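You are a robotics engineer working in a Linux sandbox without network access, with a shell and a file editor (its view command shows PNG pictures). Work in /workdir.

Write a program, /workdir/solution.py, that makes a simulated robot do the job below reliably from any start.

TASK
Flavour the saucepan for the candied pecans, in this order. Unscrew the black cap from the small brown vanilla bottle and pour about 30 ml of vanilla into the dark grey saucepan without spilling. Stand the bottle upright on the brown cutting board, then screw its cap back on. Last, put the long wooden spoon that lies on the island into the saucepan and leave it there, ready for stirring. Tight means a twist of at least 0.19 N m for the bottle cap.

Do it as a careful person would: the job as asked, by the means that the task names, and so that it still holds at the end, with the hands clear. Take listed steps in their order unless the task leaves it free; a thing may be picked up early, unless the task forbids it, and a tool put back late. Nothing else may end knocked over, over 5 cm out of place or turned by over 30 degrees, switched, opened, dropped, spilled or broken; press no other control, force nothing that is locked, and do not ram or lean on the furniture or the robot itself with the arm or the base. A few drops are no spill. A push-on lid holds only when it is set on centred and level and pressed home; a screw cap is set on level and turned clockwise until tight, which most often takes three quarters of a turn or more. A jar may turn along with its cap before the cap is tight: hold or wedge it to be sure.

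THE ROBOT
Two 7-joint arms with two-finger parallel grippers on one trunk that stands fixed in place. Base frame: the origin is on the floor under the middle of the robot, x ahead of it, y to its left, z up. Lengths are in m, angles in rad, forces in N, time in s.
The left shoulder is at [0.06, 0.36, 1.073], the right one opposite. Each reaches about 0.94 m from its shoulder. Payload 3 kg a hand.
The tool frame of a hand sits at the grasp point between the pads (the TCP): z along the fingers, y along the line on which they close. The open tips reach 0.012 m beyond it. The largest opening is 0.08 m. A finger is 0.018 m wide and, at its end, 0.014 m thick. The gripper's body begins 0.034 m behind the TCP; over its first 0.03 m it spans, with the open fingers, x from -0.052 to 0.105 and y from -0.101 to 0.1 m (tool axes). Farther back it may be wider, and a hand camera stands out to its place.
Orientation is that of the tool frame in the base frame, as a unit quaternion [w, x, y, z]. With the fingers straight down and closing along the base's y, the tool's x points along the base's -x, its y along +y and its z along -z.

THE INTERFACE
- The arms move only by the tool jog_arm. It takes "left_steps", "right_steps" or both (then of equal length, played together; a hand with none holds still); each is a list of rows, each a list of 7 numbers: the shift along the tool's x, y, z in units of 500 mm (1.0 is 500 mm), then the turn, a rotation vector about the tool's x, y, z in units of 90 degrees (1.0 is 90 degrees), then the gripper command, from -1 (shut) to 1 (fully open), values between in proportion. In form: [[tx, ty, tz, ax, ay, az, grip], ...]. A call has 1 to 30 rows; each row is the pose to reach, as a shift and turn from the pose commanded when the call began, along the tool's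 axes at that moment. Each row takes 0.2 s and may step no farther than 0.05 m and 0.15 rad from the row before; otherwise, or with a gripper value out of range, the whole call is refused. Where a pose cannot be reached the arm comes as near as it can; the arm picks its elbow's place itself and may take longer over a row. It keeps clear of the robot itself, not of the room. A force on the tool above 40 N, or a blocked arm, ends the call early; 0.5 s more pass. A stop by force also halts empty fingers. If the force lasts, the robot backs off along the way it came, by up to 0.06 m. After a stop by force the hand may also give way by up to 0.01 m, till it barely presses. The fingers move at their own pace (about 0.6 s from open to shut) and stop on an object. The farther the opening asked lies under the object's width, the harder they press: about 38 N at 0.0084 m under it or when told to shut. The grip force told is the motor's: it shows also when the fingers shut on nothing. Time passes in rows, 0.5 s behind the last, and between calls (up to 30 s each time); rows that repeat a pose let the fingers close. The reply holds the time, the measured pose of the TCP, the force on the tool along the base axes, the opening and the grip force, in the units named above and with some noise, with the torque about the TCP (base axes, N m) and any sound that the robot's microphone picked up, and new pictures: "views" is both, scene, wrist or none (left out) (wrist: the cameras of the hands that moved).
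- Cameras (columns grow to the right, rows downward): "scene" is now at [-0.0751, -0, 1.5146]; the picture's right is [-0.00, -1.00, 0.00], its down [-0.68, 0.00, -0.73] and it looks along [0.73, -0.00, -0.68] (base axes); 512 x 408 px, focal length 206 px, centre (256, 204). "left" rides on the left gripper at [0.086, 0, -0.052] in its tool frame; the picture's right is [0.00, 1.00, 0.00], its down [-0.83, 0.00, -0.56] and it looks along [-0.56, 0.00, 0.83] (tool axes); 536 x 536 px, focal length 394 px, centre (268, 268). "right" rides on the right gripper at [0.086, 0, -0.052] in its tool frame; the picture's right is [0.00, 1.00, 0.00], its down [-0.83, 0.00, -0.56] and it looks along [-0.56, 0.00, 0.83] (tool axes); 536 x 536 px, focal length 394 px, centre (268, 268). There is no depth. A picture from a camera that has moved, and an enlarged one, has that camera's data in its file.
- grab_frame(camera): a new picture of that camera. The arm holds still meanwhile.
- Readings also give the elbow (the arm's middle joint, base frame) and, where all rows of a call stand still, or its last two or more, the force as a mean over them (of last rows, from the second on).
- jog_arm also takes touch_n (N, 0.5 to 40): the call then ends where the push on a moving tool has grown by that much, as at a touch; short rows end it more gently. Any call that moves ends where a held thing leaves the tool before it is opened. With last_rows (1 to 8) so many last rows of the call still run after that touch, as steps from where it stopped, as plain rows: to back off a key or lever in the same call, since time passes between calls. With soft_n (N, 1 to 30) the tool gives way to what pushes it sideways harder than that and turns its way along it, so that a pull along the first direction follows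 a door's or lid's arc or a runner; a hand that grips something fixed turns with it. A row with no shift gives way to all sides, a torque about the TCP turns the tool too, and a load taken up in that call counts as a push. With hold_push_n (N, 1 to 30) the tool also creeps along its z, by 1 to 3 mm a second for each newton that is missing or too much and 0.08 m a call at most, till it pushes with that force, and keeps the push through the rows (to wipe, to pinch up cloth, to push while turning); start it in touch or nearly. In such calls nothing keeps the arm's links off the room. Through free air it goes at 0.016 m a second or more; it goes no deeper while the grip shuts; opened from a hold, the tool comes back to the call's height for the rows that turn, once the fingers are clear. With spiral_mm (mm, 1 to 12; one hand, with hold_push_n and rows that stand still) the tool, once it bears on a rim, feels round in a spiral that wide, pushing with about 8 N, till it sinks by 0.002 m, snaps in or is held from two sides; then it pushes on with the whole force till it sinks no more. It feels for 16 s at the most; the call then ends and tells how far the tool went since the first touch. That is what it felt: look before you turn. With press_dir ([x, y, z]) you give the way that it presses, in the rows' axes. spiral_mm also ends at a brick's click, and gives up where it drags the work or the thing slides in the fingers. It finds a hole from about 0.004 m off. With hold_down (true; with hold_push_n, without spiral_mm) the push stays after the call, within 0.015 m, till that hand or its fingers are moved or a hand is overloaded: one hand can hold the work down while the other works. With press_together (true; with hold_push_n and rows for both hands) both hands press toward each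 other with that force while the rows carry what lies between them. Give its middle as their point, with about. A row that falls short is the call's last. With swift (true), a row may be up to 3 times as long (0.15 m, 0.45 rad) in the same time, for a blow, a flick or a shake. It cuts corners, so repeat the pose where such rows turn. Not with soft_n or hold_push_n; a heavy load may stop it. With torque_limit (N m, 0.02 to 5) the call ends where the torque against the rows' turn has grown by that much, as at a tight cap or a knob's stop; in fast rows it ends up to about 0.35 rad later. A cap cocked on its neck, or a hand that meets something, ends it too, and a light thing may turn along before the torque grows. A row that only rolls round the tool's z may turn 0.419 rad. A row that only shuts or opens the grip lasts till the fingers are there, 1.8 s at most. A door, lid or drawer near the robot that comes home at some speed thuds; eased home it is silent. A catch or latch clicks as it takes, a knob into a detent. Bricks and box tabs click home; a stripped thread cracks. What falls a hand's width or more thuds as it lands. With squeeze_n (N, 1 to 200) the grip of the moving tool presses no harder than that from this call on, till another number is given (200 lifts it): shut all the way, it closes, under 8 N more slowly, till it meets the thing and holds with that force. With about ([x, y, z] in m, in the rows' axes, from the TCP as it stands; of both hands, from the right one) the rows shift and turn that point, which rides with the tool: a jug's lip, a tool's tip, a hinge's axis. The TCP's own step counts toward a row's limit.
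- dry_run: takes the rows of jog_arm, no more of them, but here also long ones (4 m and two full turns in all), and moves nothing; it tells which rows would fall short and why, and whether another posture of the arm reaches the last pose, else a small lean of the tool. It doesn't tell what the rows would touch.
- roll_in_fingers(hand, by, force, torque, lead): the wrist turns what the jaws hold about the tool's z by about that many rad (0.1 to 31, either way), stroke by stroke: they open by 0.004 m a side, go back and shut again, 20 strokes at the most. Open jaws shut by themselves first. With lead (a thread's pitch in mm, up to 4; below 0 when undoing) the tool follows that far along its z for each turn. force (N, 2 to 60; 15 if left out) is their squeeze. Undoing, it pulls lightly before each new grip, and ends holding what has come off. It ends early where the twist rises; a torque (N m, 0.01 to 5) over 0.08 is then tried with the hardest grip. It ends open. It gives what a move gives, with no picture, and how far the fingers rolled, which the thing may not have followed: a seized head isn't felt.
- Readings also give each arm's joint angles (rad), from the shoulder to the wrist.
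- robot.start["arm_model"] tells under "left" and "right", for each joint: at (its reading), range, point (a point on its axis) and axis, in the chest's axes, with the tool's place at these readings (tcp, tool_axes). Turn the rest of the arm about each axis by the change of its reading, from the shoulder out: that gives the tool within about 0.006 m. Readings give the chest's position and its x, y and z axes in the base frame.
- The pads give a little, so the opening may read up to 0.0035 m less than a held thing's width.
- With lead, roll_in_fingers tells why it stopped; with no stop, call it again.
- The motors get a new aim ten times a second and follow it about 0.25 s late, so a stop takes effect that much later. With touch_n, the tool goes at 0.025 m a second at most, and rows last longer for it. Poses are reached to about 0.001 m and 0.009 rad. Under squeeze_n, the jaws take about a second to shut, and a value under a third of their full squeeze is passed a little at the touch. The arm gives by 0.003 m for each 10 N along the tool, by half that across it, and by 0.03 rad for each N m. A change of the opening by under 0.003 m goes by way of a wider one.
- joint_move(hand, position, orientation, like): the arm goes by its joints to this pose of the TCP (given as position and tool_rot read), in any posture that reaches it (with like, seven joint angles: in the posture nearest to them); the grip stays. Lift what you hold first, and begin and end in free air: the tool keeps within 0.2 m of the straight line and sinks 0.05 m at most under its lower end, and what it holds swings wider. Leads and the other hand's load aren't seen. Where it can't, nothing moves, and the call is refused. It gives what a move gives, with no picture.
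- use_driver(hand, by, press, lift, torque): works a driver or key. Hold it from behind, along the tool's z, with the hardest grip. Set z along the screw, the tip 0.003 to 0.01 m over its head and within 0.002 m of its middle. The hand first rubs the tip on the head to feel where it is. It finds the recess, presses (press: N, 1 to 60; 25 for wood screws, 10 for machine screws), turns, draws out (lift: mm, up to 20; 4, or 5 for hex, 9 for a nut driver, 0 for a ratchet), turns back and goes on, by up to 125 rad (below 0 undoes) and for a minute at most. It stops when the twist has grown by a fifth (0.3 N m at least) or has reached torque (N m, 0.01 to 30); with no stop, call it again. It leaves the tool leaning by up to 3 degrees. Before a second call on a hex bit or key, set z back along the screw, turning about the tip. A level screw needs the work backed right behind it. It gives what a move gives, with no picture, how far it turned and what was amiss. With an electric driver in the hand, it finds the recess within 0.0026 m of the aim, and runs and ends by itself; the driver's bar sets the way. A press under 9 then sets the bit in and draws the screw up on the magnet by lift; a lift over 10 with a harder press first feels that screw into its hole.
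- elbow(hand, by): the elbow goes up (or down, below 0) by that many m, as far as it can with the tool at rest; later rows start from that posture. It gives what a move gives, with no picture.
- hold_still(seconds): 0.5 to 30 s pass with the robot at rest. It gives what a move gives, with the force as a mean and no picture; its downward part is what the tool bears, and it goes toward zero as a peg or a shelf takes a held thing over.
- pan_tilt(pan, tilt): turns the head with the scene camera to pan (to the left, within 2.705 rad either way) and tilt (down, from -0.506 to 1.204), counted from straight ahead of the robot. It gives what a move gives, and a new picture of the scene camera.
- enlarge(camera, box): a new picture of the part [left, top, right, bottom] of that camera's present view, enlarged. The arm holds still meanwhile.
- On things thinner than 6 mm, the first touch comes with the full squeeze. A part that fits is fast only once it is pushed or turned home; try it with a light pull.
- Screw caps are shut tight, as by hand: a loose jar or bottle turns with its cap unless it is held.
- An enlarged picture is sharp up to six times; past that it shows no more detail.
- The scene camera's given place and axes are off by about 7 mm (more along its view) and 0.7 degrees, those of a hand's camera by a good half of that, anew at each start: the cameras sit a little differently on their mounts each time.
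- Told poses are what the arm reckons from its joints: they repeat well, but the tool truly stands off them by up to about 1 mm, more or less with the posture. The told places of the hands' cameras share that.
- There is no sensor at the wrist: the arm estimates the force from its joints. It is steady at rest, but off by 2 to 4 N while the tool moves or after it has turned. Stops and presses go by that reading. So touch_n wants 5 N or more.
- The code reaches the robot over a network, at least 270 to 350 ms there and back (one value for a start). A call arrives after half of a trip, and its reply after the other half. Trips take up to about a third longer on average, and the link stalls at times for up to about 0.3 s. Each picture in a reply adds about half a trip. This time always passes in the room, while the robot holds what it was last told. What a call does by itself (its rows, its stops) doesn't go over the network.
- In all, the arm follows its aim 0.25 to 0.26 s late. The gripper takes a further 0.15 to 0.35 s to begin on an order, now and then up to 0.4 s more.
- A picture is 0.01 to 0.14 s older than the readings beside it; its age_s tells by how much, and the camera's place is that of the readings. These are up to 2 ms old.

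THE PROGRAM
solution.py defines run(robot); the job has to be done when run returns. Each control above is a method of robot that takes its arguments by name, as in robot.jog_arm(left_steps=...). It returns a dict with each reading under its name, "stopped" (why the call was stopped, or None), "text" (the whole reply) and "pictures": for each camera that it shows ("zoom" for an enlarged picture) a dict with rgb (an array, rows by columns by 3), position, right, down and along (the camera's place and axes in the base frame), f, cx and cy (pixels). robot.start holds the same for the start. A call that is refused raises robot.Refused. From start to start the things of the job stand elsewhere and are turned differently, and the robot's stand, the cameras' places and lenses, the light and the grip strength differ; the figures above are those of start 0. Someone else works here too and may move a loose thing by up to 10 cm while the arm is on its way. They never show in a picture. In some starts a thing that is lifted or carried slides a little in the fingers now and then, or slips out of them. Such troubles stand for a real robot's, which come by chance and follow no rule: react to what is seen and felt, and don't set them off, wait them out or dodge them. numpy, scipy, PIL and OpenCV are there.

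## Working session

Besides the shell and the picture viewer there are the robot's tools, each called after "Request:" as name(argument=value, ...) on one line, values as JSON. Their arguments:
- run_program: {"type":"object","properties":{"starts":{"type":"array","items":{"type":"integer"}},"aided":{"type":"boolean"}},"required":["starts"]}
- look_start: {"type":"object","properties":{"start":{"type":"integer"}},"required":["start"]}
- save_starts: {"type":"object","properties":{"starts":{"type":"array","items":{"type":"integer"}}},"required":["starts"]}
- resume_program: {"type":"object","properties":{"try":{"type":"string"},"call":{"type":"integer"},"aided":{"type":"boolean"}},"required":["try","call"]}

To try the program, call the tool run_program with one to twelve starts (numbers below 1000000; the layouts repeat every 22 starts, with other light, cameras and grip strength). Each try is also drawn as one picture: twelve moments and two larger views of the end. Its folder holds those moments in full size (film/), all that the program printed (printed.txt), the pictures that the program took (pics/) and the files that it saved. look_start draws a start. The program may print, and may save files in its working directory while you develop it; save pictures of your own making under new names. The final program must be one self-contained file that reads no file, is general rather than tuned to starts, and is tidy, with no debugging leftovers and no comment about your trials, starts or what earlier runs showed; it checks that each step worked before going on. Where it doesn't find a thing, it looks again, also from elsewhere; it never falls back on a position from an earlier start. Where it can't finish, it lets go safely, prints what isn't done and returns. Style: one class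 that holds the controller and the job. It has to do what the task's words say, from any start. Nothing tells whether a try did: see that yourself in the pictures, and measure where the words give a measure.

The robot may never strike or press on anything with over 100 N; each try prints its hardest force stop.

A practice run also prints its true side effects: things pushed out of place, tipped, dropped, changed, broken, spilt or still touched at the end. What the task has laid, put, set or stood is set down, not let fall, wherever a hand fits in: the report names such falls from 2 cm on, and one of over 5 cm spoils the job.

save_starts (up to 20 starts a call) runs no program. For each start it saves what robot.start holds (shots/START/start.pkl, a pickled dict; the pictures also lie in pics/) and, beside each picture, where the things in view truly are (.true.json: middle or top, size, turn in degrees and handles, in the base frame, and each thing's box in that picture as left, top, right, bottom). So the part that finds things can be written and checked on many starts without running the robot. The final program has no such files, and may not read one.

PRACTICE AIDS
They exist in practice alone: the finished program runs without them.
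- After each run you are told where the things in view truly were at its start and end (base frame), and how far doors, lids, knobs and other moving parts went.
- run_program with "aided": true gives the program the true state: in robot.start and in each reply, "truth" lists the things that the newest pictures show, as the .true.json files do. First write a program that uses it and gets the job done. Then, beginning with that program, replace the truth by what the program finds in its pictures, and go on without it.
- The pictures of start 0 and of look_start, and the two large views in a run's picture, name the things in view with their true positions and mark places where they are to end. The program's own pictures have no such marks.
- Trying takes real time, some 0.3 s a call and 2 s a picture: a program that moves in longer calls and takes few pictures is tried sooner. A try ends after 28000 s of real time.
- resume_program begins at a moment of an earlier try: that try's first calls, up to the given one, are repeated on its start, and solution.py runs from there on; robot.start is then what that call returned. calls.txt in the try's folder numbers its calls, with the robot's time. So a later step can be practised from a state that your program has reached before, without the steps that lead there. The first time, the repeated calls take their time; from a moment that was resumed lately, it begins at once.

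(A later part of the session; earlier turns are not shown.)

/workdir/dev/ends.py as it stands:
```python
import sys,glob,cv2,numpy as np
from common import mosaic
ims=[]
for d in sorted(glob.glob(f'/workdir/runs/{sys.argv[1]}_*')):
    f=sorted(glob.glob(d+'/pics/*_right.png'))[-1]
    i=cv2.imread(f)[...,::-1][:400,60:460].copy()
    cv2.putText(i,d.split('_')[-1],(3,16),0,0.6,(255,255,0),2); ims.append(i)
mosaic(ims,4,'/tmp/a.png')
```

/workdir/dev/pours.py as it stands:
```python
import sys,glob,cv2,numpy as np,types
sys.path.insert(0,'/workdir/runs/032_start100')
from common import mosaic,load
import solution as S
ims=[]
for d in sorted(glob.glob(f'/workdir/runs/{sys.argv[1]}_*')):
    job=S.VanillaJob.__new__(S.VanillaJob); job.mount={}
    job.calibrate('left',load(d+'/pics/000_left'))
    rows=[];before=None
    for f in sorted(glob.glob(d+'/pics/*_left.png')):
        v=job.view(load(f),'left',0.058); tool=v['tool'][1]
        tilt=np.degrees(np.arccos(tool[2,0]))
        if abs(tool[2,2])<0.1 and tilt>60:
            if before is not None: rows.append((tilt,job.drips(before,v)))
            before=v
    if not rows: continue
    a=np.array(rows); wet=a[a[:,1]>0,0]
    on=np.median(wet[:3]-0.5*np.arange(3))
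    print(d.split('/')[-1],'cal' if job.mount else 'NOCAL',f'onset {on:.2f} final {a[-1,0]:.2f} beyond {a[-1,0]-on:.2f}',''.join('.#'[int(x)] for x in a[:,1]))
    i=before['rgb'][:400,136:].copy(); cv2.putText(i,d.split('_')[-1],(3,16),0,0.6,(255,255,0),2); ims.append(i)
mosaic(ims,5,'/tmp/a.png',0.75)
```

Request:
run_program(starts=[200,201,202,203,204,205,206,207,208,209,210])

```text
start 200: the program ran to its end; ended at 308 s after 129 calls; force stops 0; side effects: none; picture: runs/040_start200/film.png
truly, at the start (base frame, m): vanilla bottle middle [0.637, -0.217, 0.982], turned 120.0 degrees; saucepan middle [0.748, 0.139, 0.988], turned -80.0 degrees; cutting board top [0.772, 0.156, 0.921], turned 90.0 degrees; wooden spoon middle [0.55, 0.18, 0.921], turned 90.0 degrees; bottle cap middle [0.637, -0.217, 1.044], turned 120.0 degrees
truly, at the end (base frame, m): vanilla bottle middle [0.674, 0.029, 0.988], turned 116.0 degrees; saucepan middle [0.748, 0.139, 0.988], turned -80.0 degrees; cutting board top [0.772, 0.156, 0.921], turned 90.0 degrees; wooden spoon middle [0.681, 0.219, 0.994], turned 14.0 degrees; bottle cap middle [0.674, 0.029, 1.05], turned 176.0 degrees
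truly, parts that move: island top drawer slides from 0 (shut) to 390 (open) mm: 0 at the start, 0 to 0 on the way, 0 at the end

start 201: the program ran to its end; ended at 295 s after 125 calls; force stops 0; side effects: none; picture: runs/040_start201/film.png
truly, at the start (base frame, m): vanilla bottle middle [0.53, -0.287, 0.982], turned -70.0 degrees; saucepan middle [0.698, 0.089, 0.988], turned -80.0 degrees; cutting board top [0.722, 0.106, 0.921], turned 90.0 degrees; wooden spoon middle [0.479, 0.231, 0.921], turned -94.0 degrees; bottle cap middle [0.53, -0.287, 1.044], turned -70.0 degrees; bag of pecans middle [0.56, -0.415, 0.97]
truly, at the end (base frame, m): vanilla bottle middle [0.622, -0.025, 0.988], turned -72.0 degrees; saucepan middle [0.698, 0.089, 0.988], turned -80.0 degrees; cutting board top [0.722, 0.106, 0.921], turned 90.0 degrees; wooden spoon middle [0.683, 0.235, 0.997], turned -90.0 degrees; bottle cap middle [0.622, -0.025, 1.05], turned -15.0 degrees
truly, parts that move: island top drawer slides from 0 (shut) to 390 (open) mm: 0 at the start, 0 to 0 on the way, 0 at the end

start 202: the program ran to its end; ended at 307 s after 128 calls; force stops 0; side effects: none; picture: runs/040_start202/film.png
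truly, at the start (base frame, m): vanilla bottle middle [0.598, -0.192, 0.982], turned 84.0 degrees; saucepan middle [0.748, 0.139, 0.988], turned -80.0 degrees; cutting board top [0.772, 0.156, 0.921], turned 90.0 degrees; wooden spoon middle [0.546, 0.205, 0.921], turned -78.0 degrees; bottle cap middle [0.598, -0.192, 1.044], turned 84.0 degrees; bag of pecans middle [0.61, -0.365, 0.97]
truly, at the end (base frame, m): vanilla bottle middle [0.675, 0.025, 0.988], turned 83.0 degrees; saucepan middle [0.748, 0.139, 0.988], turned -80.0 degrees; cutting board top [0.772, 0.156, 0.921], turned 90.0 degrees; wooden spoon middle [0.723, 0.279, 0.994], turned -76.0 degrees; bottle cap middle [0.675, 0.025, 1.05], turned 138.0 degrees
truly, parts that move: island top drawer slides from 0 (shut) to 390 (open) mm: 0 at the start, 0 to 0 on the way, 0 at the end

start 203: the program ran to its end; ended at 304 s after 128 calls; force stops 0; side effects: none; picture: runs/040_start203/film.png
truly, at the start (base frame, m): vanilla bottle middle [0.708, -0.226, 0.982], turned 159.0 degrees; saucepan middle [0.748, 0.089, 0.988], turned -80.0 degrees; cutting board top [0.772, 0.106, 0.921], turned 90.0 degrees; wooden spoon middle [0.554, 0.117, 0.921], turned 83.0 degrees; bottle cap middle [0.708, -0.226, 1.044], turned 159.0 degrees
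truly, at the end (base frame, m): vanilla bottle middle [0.678, -0.022, 0.988], turned 155.0 degrees; saucepan middle [0.748, 0.089, 0.988], turned -80.0 degrees; cutting board top [0.772, 0.106, 0.921], turned 90.0 degrees; wooden spoon middle [0.684, 0.167, 0.993], turned 14.0 degrees; bottle cap middle [0.678, -0.022, 1.05], turned -149.0 degrees
truly, parts that move: island top drawer slides from 0 (shut) to 390 (open) mm: 0 at the start, 0 to 0 on the way, 0 at the end

start 204: the program ran to its end; ended at 293 s after 129 calls; force stops 0; side effects: none; picture: runs/040_start204/film.png
truly, at the start (base frame, m): vanilla bottle middle [0.536, -0.238, 0.982], turned 68.0 degrees; saucepan middle [0.748, 0.039, 0.988], turned -80.0 degrees; cutting board top [0.772, 0.056, 0.921], turned 90.0 degrees; wooden spoon middle [0.55, 0.08, 0.921], turned 90.0 degrees; bottle cap middle [0.536, -0.238, 1.044], turned 68.0 degrees; bag of pecans middle [0.61, -0.465, 0.97]
truly, at the end (base frame, m): vanilla bottle middle [0.672, -0.073, 0.988], turned 69.0 degrees; saucepan middle [0.748, 0.039, 0.988], turned -80.0 degrees; cutting board top [0.772, 0.056, 0.921], turned 90.0 degrees; wooden spoon middle [0.684, 0.118, 0.993], turned 14.0 degrees; bottle cap middle [0.672, -0.073, 1.05], turned 125.0 degrees
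truly, parts that move: island top drawer slides from 0 (shut) to 390 (open) mm: 0 at the start, 0 to 0 on the way, 0 at the end

start 205: the program ran to its end; ended at 299 s after 129 calls; force stops 0; side effects: none; picture: runs/040_start205/film.png
truly, at the start (base frame, m): vanilla bottle middle [0.747, -0.241, 0.982], turned 93.0 degrees; saucepan middle [0.798, 0.089, 0.988], turned -80.0 degrees; cutting board top [0.822, 0.106, 0.921], turned 90.0 degrees; wooden spoon middle [0.579, 0.048, 0.921], turned 90.0 degrees; bottle cap middle [0.747, -0.241, 1.044], turned 93.0 degrees
truly, at the end (base frame, m): vanilla bottle middle [0.717, -0.028, 0.988], turned 97.0 degrees; saucepan middle [0.798, 0.089, 0.988], turned -80.0 degrees; cutting board top [0.822, 0.106, 0.921], turned 90.0 degrees; wooden spoon middle [0.752, 0.229, 0.997], turned -60.0 degrees; bottle cap middle [0.717, -0.028, 1.05], turned 158.0 degrees
truly, parts that move: island top drawer slides from 0 (shut) to 390 (open) mm: 0 at the start, 0 to 0 on the way, 0 at the end

start 206: the program ran to its end; ended at 287 s after 128 calls; force stops 0; side effects: none; picture: runs/040_start206/film.png
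truly, at the start (base frame, m): vanilla bottle middle [0.698, -0.15, 0.982], turned 142.0 degrees; saucepan middle [0.798, 0.139, 0.988], turned -80.0 degrees; cutting board top [0.822, 0.156, 0.921], turned 90.0 degrees; wooden spoon middle [0.593, 0.223, 0.921], turned 88.0 degrees; bottle cap middle [0.698, -0.15, 1.044], turned 142.0 degrees
truly, at the end (base frame, m): vanilla bottle middle [0.71, 0.008, 0.988], turned 139.0 degrees; saucepan middle [0.798, 0.139, 0.988], turned -80.0 degrees; cutting board top [0.822, 0.156, 0.921], turned 90.0 degrees; wooden spoon middle [0.731, 0.216, 0.994], turned 14.0 degrees; bottle cap middle [0.71, 0.008, 1.05], turned -166.0 degrees
truly, parts that move: island top drawer slides from 0 (shut) to 390 (open) mm: 0 at the start, 0 to 0 on the way, 0 at the end

start 207: the program ran to its end; ended at 288 s after 129 calls; force stops 0; side effects: none; picture: runs/040_start207/film.png
truly, at the start (base frame, m): vanilla bottle middle [0.543, -0.182, 0.982], turned 168.0 degrees; saucepan middle [0.548, 0.089, 0.988], turned -80.0 degrees; cutting board top [0.572, 0.106, 0.921], turned 90.0 degrees; wooden spoon middle [0.34, 0.072, 0.921], turned 95.0 degrees; bottle cap middle [0.543, -0.182, 1.044], turned 168.0 degrees; small green bowl middle [0.656, -0.262, 0.949], turned 90.0 degrees; sugar spoon middle [0.656, -0.234, 0.962], turned -88.0 degrees; tasting spoon middle [0.813, 0.248, 0.972], turned -112.0 degrees; tasting spoon middle [0.807, 0.26, 0.971], turned 101.0 degrees; tasting spoon middle [0.816, 0.252, 0.971], turned -63.0 degrees; tasting spoon middle [0.81, 0.262, 0.971], turned 52.0 degrees; cutting board middle [0.572, 0.106, 0.918], turned 89.0 degrees; tasting spoon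 middle [0.816, 0.26, 0.972], turned -6.0 degrees; teaspoon middle [0.695, 0.086, 0.956], turned -77.0 degrees; glass measuring cup middle [0.736, -0.392, 0.961], turned 58.0 degrees; patterned bowl middle [0.696, 0.039, 0.946], turned 100.0 degrees
truly, at the end (base frame, m): vanilla bottle middle [0.468, -0.025, 0.988], turned 170.0 degrees; saucepan middle [0.548, 0.089, 0.988], turned -80.0 degrees; cutting board top [0.572, 0.106, 0.921], turned 90.0 degrees; wooden spoon middle [0.48, 0.164, 0.995], turned 15.0 degrees; bottle cap middle [0.468, -0.025, 1.05], turned -134.0 degrees
truly, parts that move: island top drawer slides from 0 (shut) to 390 (open) mm: 0 at the start, 0 to 0 on the way, 0 at the end

start 208: the program ran to its end; ended at 304 s after 128 calls; force stops 0; side effects: none; picture: runs/040_start208/film.png
truly, at the start (base frame, m): vanilla bottle middle [0.591, -0.11, 0.982], turned -98.0 degrees; saucepan middle [0.748, 0.139, 0.988], turned -80.0 degrees; cutting board top [0.772, 0.156, 0.921], turned 90.0 degrees; wooden spoon middle [0.529, 0.26, 0.921], turned 95.0 degrees; bottle cap middle [0.591, -0.11, 1.044], turned -98.0 degrees; bag of pecans middle [0.61, -0.365, 0.97]
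truly, at the end (base frame, m): vanilla bottle middle [0.677, 0.027, 0.988], turned -99.0 degrees; saucepan middle [0.748, 0.139, 0.988], turned -80.0 degrees; cutting board top [0.772, 0.156, 0.921], turned 90.0 degrees; wooden spoon middle [0.682, 0.214, 0.994], turned 14.0 degrees; bottle cap middle [0.677, 0.027, 1.05], turned -43.0 degrees
truly, parts that move: island top drawer slides from 0 (shut) to 390 (open) mm: 0 at the start, 0 to 0 on the way, 0 at the end

start 209: the program ran to its end; ended at 368 s after 167 calls; force stops 0; side effects: none; picture: runs/040_start209/film.png
truly, at the start (base frame, m): vanilla bottle middle [0.665, -0.176, 0.982], turned 2.0 degrees; saucepan middle [0.798, 0.089, 0.988], turned -80.0 degrees; cutting board top [0.822, 0.106, 0.921], turned 90.0 degrees; wooden spoon middle [0.6, 0.13, 0.921], turned 90.0 degrees; bottle cap middle [0.665, -0.176, 1.044], turned 2.0 degrees; bag of pecans middle [0.66, -0.415, 0.97]
truly, at the end (base frame, m): vanilla bottle middle [0.723, -0.025, 0.988], turned 0.0 degrees; saucepan middle [0.798, 0.089, 0.988], turned -80.0 degrees; cutting board top [0.822, 0.106, 0.921], turned 90.0 degrees; wooden spoon middle [0.769, 0.234, 0.997], turned -75.0 degrees; bottle cap middle [0.723, -0.025, 1.05], turned 57.0 degrees
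truly, parts that move: island top drawer slides from 0 (shut) to 390 (open) mm: 0 at the start, 0 to 0 on the way, 0 at the end

start 210: the program ran to its end; ended at 341 s after 141 calls; force stops 0; side effects: none; picture: runs/040_start210/film.png
truly, at the start (base frame, m): vanilla bottle middle [0.733, -0.229, 0.982], turned 117.0 degrees; saucepan middle [0.798, 0.039, 0.988], turned -80.0 degrees; cutting board top [0.822, 0.056, 0.921], turned 90.0 degrees; wooden spoon middle [0.6, 0.08, 0.921], turned 90.0 degrees; bottle cap middle [0.733, -0.229, 1.044], turned 117.0 degrees; bag of pecans middle [0.66, -0.465, 0.97]
truly, at the end (base frame, m): vanilla bottle middle [0.723, -0.077, 0.988], turned 118.0 degrees; saucepan middle [0.798, 0.039, 0.988], turned -80.0 degrees; cutting board top [0.822, 0.056, 0.921], turned 90.0 degrees; wooden spoon middle [0.771, 0.181, 0.995], turned -75.0 degrees; bottle cap middle [0.723, -0.077, 1.05], turned 175.0 degrees
truly, parts that move: island top drawer slides from 0 (shut) to 390 (open) mm: 0 at the start, 0 to 0 on the way, 0 at the end
```

```bash
cd /workdir/dev; cat ../runs/040_*/printed.txt; python3 pours.py 040; cat > seq <<'EOF'
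#!/bin/bash
for d in /workdir/runs/$1_*; do echo -n "${d##*start}: "; ls $d/pics | grep png | grep -v ^000 | sed 's/.png//; s/_left/L/; s/_right/R/' | tr '\n' ' ' | sed -E 's/([0-9]+L )([0-9]+L ){18,}(([0-9]+L ){2})/\1… \3/'; echo; done
EOF
chmod +x seq; ./seq 040; python3 ends.py 040; python3 -c "
import cv2; i=cv2.imread('/tmp/a.png'); cv2.imwrite('/tmp/a.png',cv2.resize(i,None,fx=.75,fy=.75,interpolation=cv2.INTER_AREA))"
```

```text
040_start200 cal onset 77.08 final 80.99 beyond 3.90 .................#########
040_start201 cal onset 77.13 final 81.15 beyond 4.02 .................#########
040_start202 cal onset 77.36 final 81.55 beyond 4.18 ..................#########
040_start203 cal onset 77.42 final 81.91 beyond 4.49 .................#.#########
040_start204 cal onset 77.53 final 81.88 beyond 4.35 .................#.#########
040_start205 cal onset 77.23 final 81.11 beyond 3.88 .................#########
040_start206 cal onset 78.11 final 82.04 beyond 3.93 ...................########.
040_start207 cal onset 78.03 final 82.10 beyond 4.07 ..................#.########
040_start208 cal onset 77.57 final 81.58 beyond 4.01 ..................########.
040_start209 cal onset 77.83 final 82.02 beyond 4.19 ..................##.#######
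040_start210 cal onset 76.93 final 80.87 beyond 3.94 .................#########
200: 004L 009R 012R 046L 050R 053L 056L 058R 061L … 091L 104L 125R 129R 133L 136L 138L 140L 151R 152R 163R 
201: 003L 008R 011R 045L 049R 052L 055L 057R 060L … 090L 103L 121R 125R 129L 132L 134L 136L 145R 146R 157R 
202: 004L 009R 012R 046L 050R 052L 055L 057R 060L … 091L 105L 126R 130R 134L 137L 139L 141L 150R 151R 161R 
203: 003L 009R 012R 046L 050R 053L 056L 058R 061L … 094L 107L 125R 129R 134L 136L 138L 140L 150R 151R 162R 
204: 003L 009R 012R 046L 050R 052L 055L 057R 060L … 093L 106L 124R 128R 132L 135L 137L 139L 151R 152R 162R 
205: 003L 009R 012R 046L 050R 052L 055L 057R 060L … 090L 103L 124R 128R 133L 135L 137L 139L 151R 152R 162R 
206: 004L 010R 012R 046L 050R 052L 055L 057R 060L … 092L 106L 124R 128R 133L 135L 137L 139L 150R 151R 161R 
207: 004L 009R 012R 045L 049R 052L 055L 057R 060L … 093L 106L 124R 128R 132L 135L 137L 139L 150R 151R 161R 
208: 004L 010R 012R 046L 050R 052L 055L 057R 060L … 092L 105L 123R 127R 132L 134L 136L 138L 150R 151R 161R 
209: 003L 009R 011R 045L 049R 051L 054L 056R 059L … 092L 105L 123R 127R 132L 134L 136L 138L 143L 145L 147L 150L 159L 161L 163L 165L 174L 177L 179L 181L 192R 193R 203R 
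210: 004L 009R 012R 023R 026R 028R 062L 066R 068L 071L 073R 076L … 106L 119L 139R 143R 147L 150L 152L 154L 165R 166R 176R 
```

View /tmp/a.png

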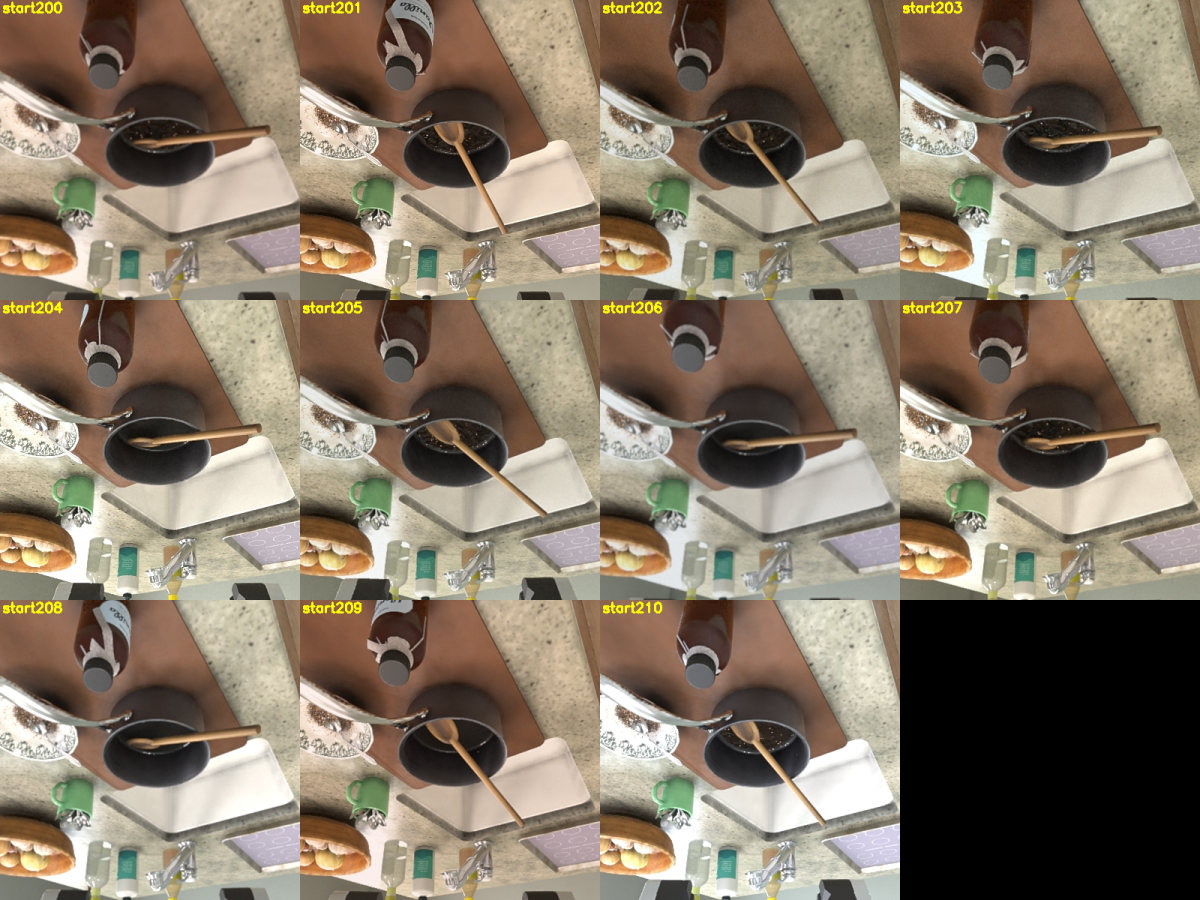

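Request:
run_program(starts=[211,212,213,214,215,216,217,218,219,220,221])

```text
start 211: the program ran to its end; ended at 335 s after 146 calls; force stops 0; side effects: none; picture: runs/041_start211/film.png
truly, at the start (base frame, m): vanilla bottle middle [0.538, -0.075, 0.982], turned 90.0 degrees; saucepan middle [0.748, 0.089, 0.988], turned -80.0 degrees; cutting board top [0.772, 0.106, 0.921], turned 90.0 degrees; wooden spoon middle [0.55, 0.13, 0.921], turned 90.0 degrees; bottle cap middle [0.538, -0.075, 1.044], turned 90.0 degrees
truly, at the end (base frame, m): vanilla bottle middle [0.663, -0.023, 0.988], turned 88.0 degrees; saucepan middle [0.748, 0.089, 0.988], turned -80.0 degrees; cutting board top [0.772, 0.106, 0.921], turned 90.0 degrees; wooden spoon middle [0.68, 0.165, 0.995], turned 15.0 degrees; bottle cap middle [0.663, -0.023, 1.05], turned 146.0 degrees
truly, parts that move: island top drawer slides from 0 (shut) to 390 (open) mm: 0 at the start, 0 to 0 on the way, 0 at the end

start 212: the program ran to its end; ended at 298 s after 127 calls; force stops 0; side effects: none; picture: runs/041_start212/film.png
truly, at the start (base frame, m): vanilla bottle middle [0.601, -0.172, 0.982], turned 155.0 degrees; saucepan middle [0.698, 0.089, 0.988], turned -80.0 degrees; cutting board top [0.722, 0.106, 0.921], turned 90.0 degrees; wooden spoon middle [0.5, 0.13, 0.921], turned 90.0 degrees; bottle cap middle [0.601, -0.172, 1.044], turned 155.0 degrees; bag of pecans middle [0.56, -0.415, 0.97]
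truly, at the end (base frame, m): vanilla bottle middle [0.623, -0.022, 0.988], turned 155.0 degrees; saucepan middle [0.698, 0.089, 0.988], turned -80.0 degrees; cutting board top [0.722, 0.106, 0.921], turned 90.0 degrees; wooden spoon middle [0.629, 0.165, 0.995], turned 14.0 degrees; bottle cap middle [0.623, -0.022, 1.05], turned -148.0 degrees
truly, parts that move: island top drawer slides from 0 (shut) to 390 (open) mm: 0 at the start, 0 to 0 on the way, 0 at the end

start 213: the program ran to its end; ended at 299 s after 130 calls; force stops 0; side effects: none; picture: runs/041_start213/film.png
truly, at the start (base frame, m): vanilla bottle middle [0.741, -0.178, 0.982], turned -10.0 degrees; saucepan middle [0.748, 0.089, 0.988], turned -80.0 degrees; cutting board top [0.772, 0.106, 0.921], turned 90.0 degrees; wooden spoon middle [0.55, 0.13, 0.921], turned 90.0 degrees; bottle cap middle [0.741, -0.178, 1.044], turned -10.0 degrees
truly, at the end (base frame, m): vanilla bottle middle [0.671, -0.014, 0.988], turned 1.0 degrees; saucepan middle [0.748, 0.089, 0.988], turned -80.0 degrees; cutting board top [0.772, 0.106, 0.921], turned 90.0 degrees; wooden spoon middle [0.676, 0.162, 0.997], turned 15.0 degrees; bottle cap middle [0.671, -0.014, 1.05], turned 56.0 degrees
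truly, parts that move: island top drawer slides from 0 (shut) to 390 (open) mm: 0 at the start, 0 to 0 on the way, 0 at the end

start 214: the program ran to its end; ended at 296 s after 131 calls; force stops 0; side effects: none; picture: runs/041_start214/film.png
truly, at the start (base frame, m): vanilla bottle middle [0.497, -0.072, 0.982], turned -80.0 degrees; saucepan middle [0.698, 0.089, 0.988], turned -80.0 degrees; cutting board top [0.722, 0.106, 0.921], turned 90.0 degrees; wooden spoon middle [0.5, 0.13, 0.921], turned 90.0 degrees; bottle cap middle [0.497, -0.072, 1.044], turned -80.0 degrees; bag of pecans middle [0.56, -0.415, 0.97]; cutting board middle [0.722, 0.106, 0.918], turned 89.0 degrees; sugar spoon middle [0.806, -0.234, 0.962], turned -88.0 degrees; small green bowl middle [0.806, -0.262, 0.949], turned 90.0 degrees
truly, at the end (base frame, m): vanilla bottle middle [0.623, -0.022, 0.988], turned -80.0 degrees; saucepan middle [0.698, 0.089, 0.988], turned -80.0 degrees; cutting board top [0.722, 0.106, 0.921], turned 90.0 degrees; wooden spoon middle [0.633, 0.165, 0.994], turned 14.0 degrees; bottle cap middle [0.623, -0.022, 1.05], turned -25.0 degrees
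truly, parts that move: island top drawer slides from 0 (shut) to 390 (open) mm: 0 at the start, 0 to 0 on the way, 0 at the end

start 215: the program ran to its end; ended at 312 s after 134 calls; force stops 0; side effects: none; picture: runs/041_start215/film.png
truly, at the start (base frame, m): vanilla bottle middle [0.556, -0.224, 0.982], turned 164.0 degrees; saucepan middle [0.748, 0.039, 0.988], turned -80.0 degrees; cutting board top [0.772, 0.056, 0.921], turned 90.0 degrees; wooden spoon middle [0.527, 0.124, 0.921], turned -85.0 degrees; bottle cap middle [0.556, -0.224, 1.044], turned 164.0 degrees; bag of pecans middle [0.61, -0.465, 0.97]; cutting board middle [0.772, 0.056, 0.918], turned 89.0 degrees
truly, at the end (base frame, m): vanilla bottle middle [0.673, -0.077, 0.988], turned 156.0 degrees; saucepan middle [0.748, 0.039, 0.988], turned -80.0 degrees; cutting board top [0.772, 0.056, 0.921], turned 90.0 degrees; wooden spoon middle [0.735, 0.188, 0.998], turned -90.0 degrees; bottle cap middle [0.673, -0.077, 1.05], turned -138.0 degrees
truly, parts that move: island top drawer slides from 0 (shut) to 390 (open) mm: 0 at the start, 0 to 0 on the way, 0 at the end

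start 216: the program ran to its end; ended at 297 s after 128 calls; force stops 0; side effects: none; picture: runs/041_start216/film.png
truly, at the start (base frame, m): vanilla bottle middle [0.583, -0.247, 0.982], turned -157.0 degrees; saucepan middle [0.748, 0.039, 0.988], turned -80.0 degrees; cutting board top [0.772, 0.056, 0.921], turned 90.0 degrees; wooden spoon middle [0.545, -0.029, 0.921], turned -100.0 degrees; bottle cap middle [0.583, -0.247, 1.044], turned -157.0 degrees; bag of pecans middle [0.61, -0.465, 0.97]
truly, at the end (base frame, m): vanilla bottle middle [0.672, -0.072, 0.988], turned -155.0 degrees; saucepan middle [0.748, 0.039, 0.988], turned -80.0 degrees; cutting board top [0.772, 0.056, 0.921], turned 90.0 degrees; wooden spoon middle [0.743, 0.175, 0.993], turned -104.0 degrees; bottle cap middle [0.672, -0.072, 1.05], turned -99.0 degrees
truly, parts that move: island top drawer slides from 0 (shut) to 390 (open) mm: 0 at the start, 0 to 0 on the way, 0 at the end

start 217: the program ran to its end; ended at 292 s after 127 calls; force stops 0; side effects: none; picture: runs/041_start217/film.png
truly, at the start (base frame, m): vanilla bottle middle [0.555, -0.072, 0.982], turned 114.0 degrees; saucepan middle [0.748, 0.139, 0.988], turned -80.0 degrees; cutting board top [0.772, 0.156, 0.921], turned 90.0 degrees; wooden spoon middle [0.55, 0.18, 0.921], turned 90.0 degrees; bottle cap middle [0.555, -0.072, 1.044], turned 114.0 degrees
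truly, at the end (base frame, m): vanilla bottle middle [0.674, 0.027, 0.988], turned 114.0 degrees; saucepan middle [0.748, 0.139, 0.988], turned -80.0 degrees; cutting board top [0.772, 0.156, 0.921], turned 90.0 degrees; wooden spoon middle [0.681, 0.217, 0.994], turned 14.0 degrees; bottle cap middle [0.674, 0.027, 1.05], turned 172.0 degrees
truly, parts that move: island top drawer slides from 0 (shut) to 390 (open) mm: 0 at the start, 0 to 0 on the way, 0 at the end

start 218: the program ran to its end; ended at 364 s after 165 calls; force stops 0; side effects: none; picture: runs/041_start218/film.png
truly, at the start (base frame, m): vanilla bottle middle [0.69, -0.271, 0.982], turned 78.0 degrees; saucepan middle [0.798, 0.089, 0.988], turned -80.0 degrees; cutting board top [0.822, 0.106, 0.921], turned 90.0 degrees; wooden spoon middle [0.578, 0.291, 0.921], turned -95.0 degrees; bottle cap middle [0.69, -0.271, 1.044], turned 78.0 degrees
truly, at the end (base frame, m): vanilla bottle middle [0.717, -0.024, 0.988], turned 51.0 degrees; saucepan middle [0.798, 0.089, 0.988], turned -80.0 degrees; cutting board top [0.822, 0.106, 0.921], turned 90.0 degrees; wooden spoon middle [0.782, 0.235, 0.997], turned -90.0 degrees; bottle cap middle [0.717, -0.024, 1.05], turned 136.0 degrees
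truly, parts that move: island top drawer slides from 0 (shut) to 390 (open) mm: 0 at the start, 0 to 0 on the way, 0 at the end

start 219: the program ran to its end; ended at 313 s after 128 calls; force stops 0; side effects: none; picture: runs/041_start219/film.png
truly, at the start (base frame, m): vanilla bottle middle [0.62, -0.271, 0.982], turned -128.0 degrees; saucepan middle [0.648, 0.189, 0.988], turned -80.0 degrees; cutting board top [0.672, 0.206, 0.921], turned 90.0 degrees; wooden spoon middle [0.455, 0.182, 0.921], turned -82.0 degrees; bottle cap middle [0.62, -0.271, 1.044], turned -128.0 degrees; cutting board middle [0.672, 0.206, 0.918], turned 89.0 degrees; bag of pecans middle [0.51, -0.315, 0.97]; teaspoon middle [0.795, 0.186, 0.956], turned -77.0 degrees; patterned bowl middle [0.796, 0.139, 0.946], turned 100.0 degrees
truly, at the end (base frame, m): vanilla bottle middle [0.573, 0.078, 0.988], turned -129.0 degrees; saucepan middle [0.648, 0.189, 0.988], turned -80.0 degrees; cutting board top [0.672, 0.206, 0.921], turned 90.0 degrees; wooden spoon middle [0.625, 0.326, 0.993], turned -76.0 degrees; bottle cap middle [0.573, 0.078, 1.05], turned -71.0 degrees
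truly, parts that move: island top drawer slides from 0 (shut) to 390 (open) mm: 0 at the start, 0 to 0 on the way, 0 at the end

start 220: the program ran to its end; ended at 323 s after 137 calls; force stops 0; side effects: none; picture: runs/041_start220/film.png
truly, at the start (base frame, m): vanilla bottle middle [0.687, -0.226, 0.982], turned -179.0 degrees; saucepan middle [0.798, 0.039, 0.988], turned -80.0 degrees; cutting board top [0.822, 0.056, 0.921], turned 90.0 degrees; wooden spoon middle [0.6, 0.139, 0.921], turned -85.0 degrees; bottle cap middle [0.687, -0.226, 1.044], turned -179.0 degrees; bag of pecans middle [0.66, -0.465, 0.97]; small green bowl middle [0.906, -0.312, 0.949], turned 90.0 degrees; sugar spoon middle [0.906, -0.284, 0.962], turned -88.0 degrees
truly, at the end (base frame, m): vanilla bottle middle [0.719, -0.077, 0.988], turned -180.0 degrees; saucepan middle [0.798, 0.04, 0.988], turned -80.0 degrees; cutting board top [0.822, 0.056, 0.921], turned 90.0 degrees; wooden spoon middle [0.782, 0.18, 0.995], turned -90.0 degrees; bottle cap middle [0.719, -0.077, 1.05], turned -123.0 degrees
truly, parts that move: island top drawer slides from 0 (shut) to 390 (open) mm: 0 at the start, 0 to 0 on the way, 0 at the end

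start 221: the program ran to its end; ended at 354 s after 150 calls; force stops 0; side effects: none; picture: runs/041_start221/film.png
truly, at the start (base frame, m): vanilla bottle middle [0.733, -0.29, 0.982], turned 4.0 degrees; saucepan middle [0.748, 0.139, 0.988], turned -80.0 degrees; cutting board top [0.772, 0.156, 0.921], turned 90.0 degrees; wooden spoon middle [0.538, 0.113, 0.921], turned -81.0 degrees; bottle cap middle [0.733, -0.29, 1.044], turned 4.0 degrees; bag of pecans middle [0.61, -0.365, 0.97]; cutting board middle [0.772, 0.156, 0.918], turned 89.0 degrees
truly, at the end (base frame, m): vanilla bottle middle [0.663, 0.029, 0.988], turned 0.0 degrees; saucepan middle [0.748, 0.139, 0.988], turned -80.0 degrees; cutting board top [0.772, 0.156, 0.921], turned 90.0 degrees; wooden spoon middle [0.719, 0.274, 0.993], turned -76.0 degrees; bottle cap middle [0.663, 0.029, 1.05], turned 57.0 degrees
truly, parts that move: island top drawer slides from 0 (shut) to 390 (open) mm: 0 at the start, 0 to 0 on the way, 0 at the end
```

```bash
cd /workdir/dev; cat ../runs/041_*/printed.txt; python3 pours.py 041; ./seq 041; grep -c roll_in ../runs/04[01]_*/calls.txt | sed 's/.*start//; s#/calls.txt##' | tr '\n' ' '; python3 ends.py 041; python3 -c "
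import cv2; i=cv2.imread('/tmp/a.png'); cv2.imwrite('/tmp/a.png',cv2.resize(i,None,fx=.75,fy=.75,interpolation=cv2.INTER_AREA))"
```

```text
041_start211 cal onset 76.48 final 81.04 beyond 4.56 ................##########
041_start212 cal onset 77.00 final 80.99 beyond 3.99 .................#########
041_start213 cal onset 77.53 final 81.80 beyond 4.27 ..................##########
041_start214 cal onset 77.32 final 82.08 beyond 4.76 ..................##########
041_start215 cal onset 77.00 final 81.28 beyond 4.28 .................##.######
041_start216 cal onset 77.54 final 81.53 beyond 4.00 ..................#########
041_start217 cal onset 77.15 final 81.20 beyond 4.05 .................#########
041_start218 cal onset 76.44 final 80.61 beyond 4.16 ................#########
041_start219 cal onset 77.16 final 81.24 beyond 4.08 .................#########
041_start220 cal onset 76.97 final 80.85 beyond 3.89 .................#########
041_start221 cal onset 77.23 final 81.56 beyond 4.32 .................##########
211: 004L 009R 012R 045L 049R 058L 062L 076L 079L 081R 084L … 113L 127L 145R 149R 153L 156L 158L 160L 171R 172R 182R 
212: 004L 010R 012R 046L 050R 052L 055L 057R 060L … 091L 104L 122R 126R 131L 133L 135L 137L 149R 150R 160R 
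213: 004L 010R 012R 047L 051R 054L 057L 059R 062L … 095L 108L 126R 130R 135L 137L 139L 141L 153R 154R 164R 
214: 004L 009R 012R 046L 050R 052L 055L 057R 060L … 093L 106L 127R 131R 136L 138L 140L 142L 153R 155R 165R 
215: 003L 008R 011R 045L 049R 051L 054L 056R 059L … 103L 112L 132R 136R 140L 143L 145L 147L 156R 157R 167R 
216: 003L 008R 011R 045L 049R 051L 054L 056R 059L … 091L 104L 122R 126R 133L 135L 137L 139L 148R 149R 160R 
217: 004L 010R 012R 046L 050R 052L 055L 057R 060L … 090L 104L 122R 126R 131L 133L 135L 137L 149R 150R 160R 
218: 004L 009R 012R 046L 050R 059L 063L 083L 086L 101L 104L 106R 108R 111L … 138L 151L 169R 172R 177L 179L 181L 184L 192R 193R 204R 
219: 005R 007L 012R 015R 049L 053R 056L 059L 061R 064L … 094L 107L 125R 129R 133L 136L 138L 140L 149R 150R 160R 
220: 004L 009R 012R 046L 050R 052L 055L 057R 060L … 090L 104L 125R 129R 133L 136L 138L 140L 145L 147L 149L 152L 161R 162R 172R 
221: 003L 009R 011R 022R 025R 027R 061L 065R 067L 070L 072R 075L … 105L 119L 139R 143R 147L 150L 152L 154L 158L 161L 163L 165L 174R 175R 185R 
200:4 201:3 202:3 203:3 204:3 205:3 206:3 207:3 208:3 209:3 210:3 211:3 212:3 213:3 214:3 215:3 216:3 217:3 218:3 219:3 220:3 221:3 
```

View /tmp/a.png

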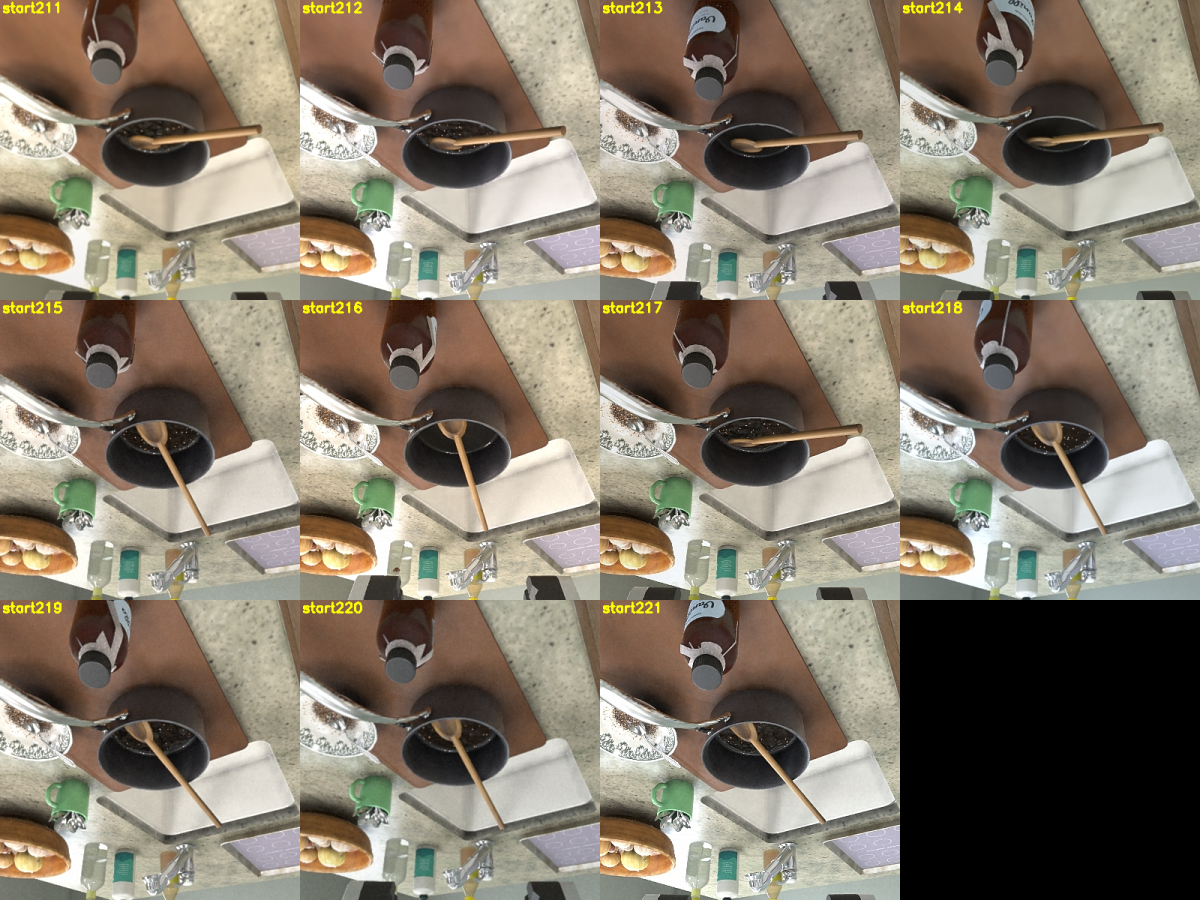

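```bash
cd /workdir/dev; ./mos 7 0.38 041_start218 046 063 086 101 151 041_start211 058 076 040_start209 132 143 159 174 040_start210 023 041_start221 022 158; cmp ../solution.py ../runs/041_start221/solution.py && echo "solution.py is the tried file"; grep -n "self.note\|dev.txt\|truth\|open(\|pickle" ../solution.py; grep -c "^class " ../solution.py; rm -rf ../__pycache__; ls /workdir
```

```text
solution.py is the tried file
1
dev
pics
runs
shots
solution.py
start0
```

View /tmp/a.png

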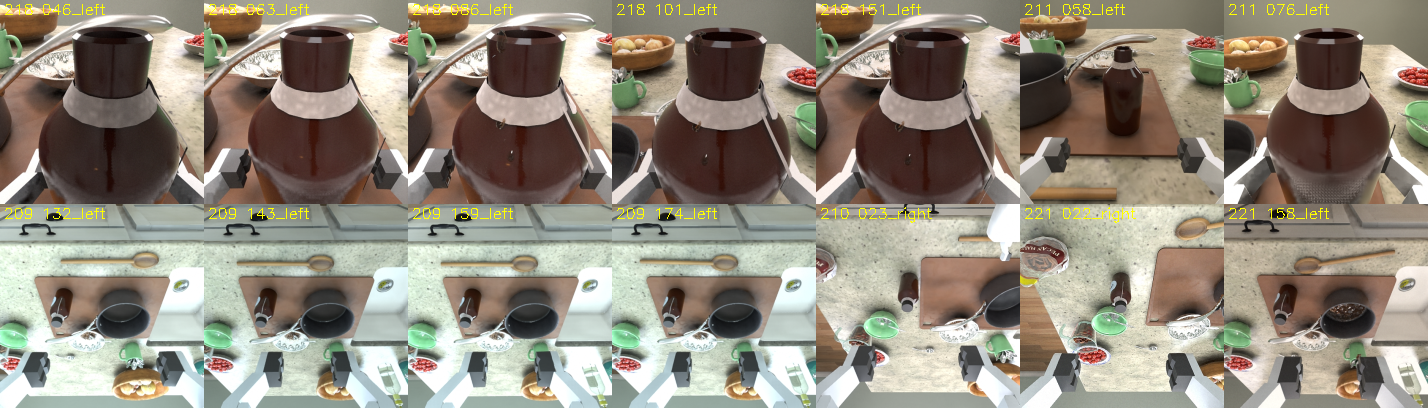

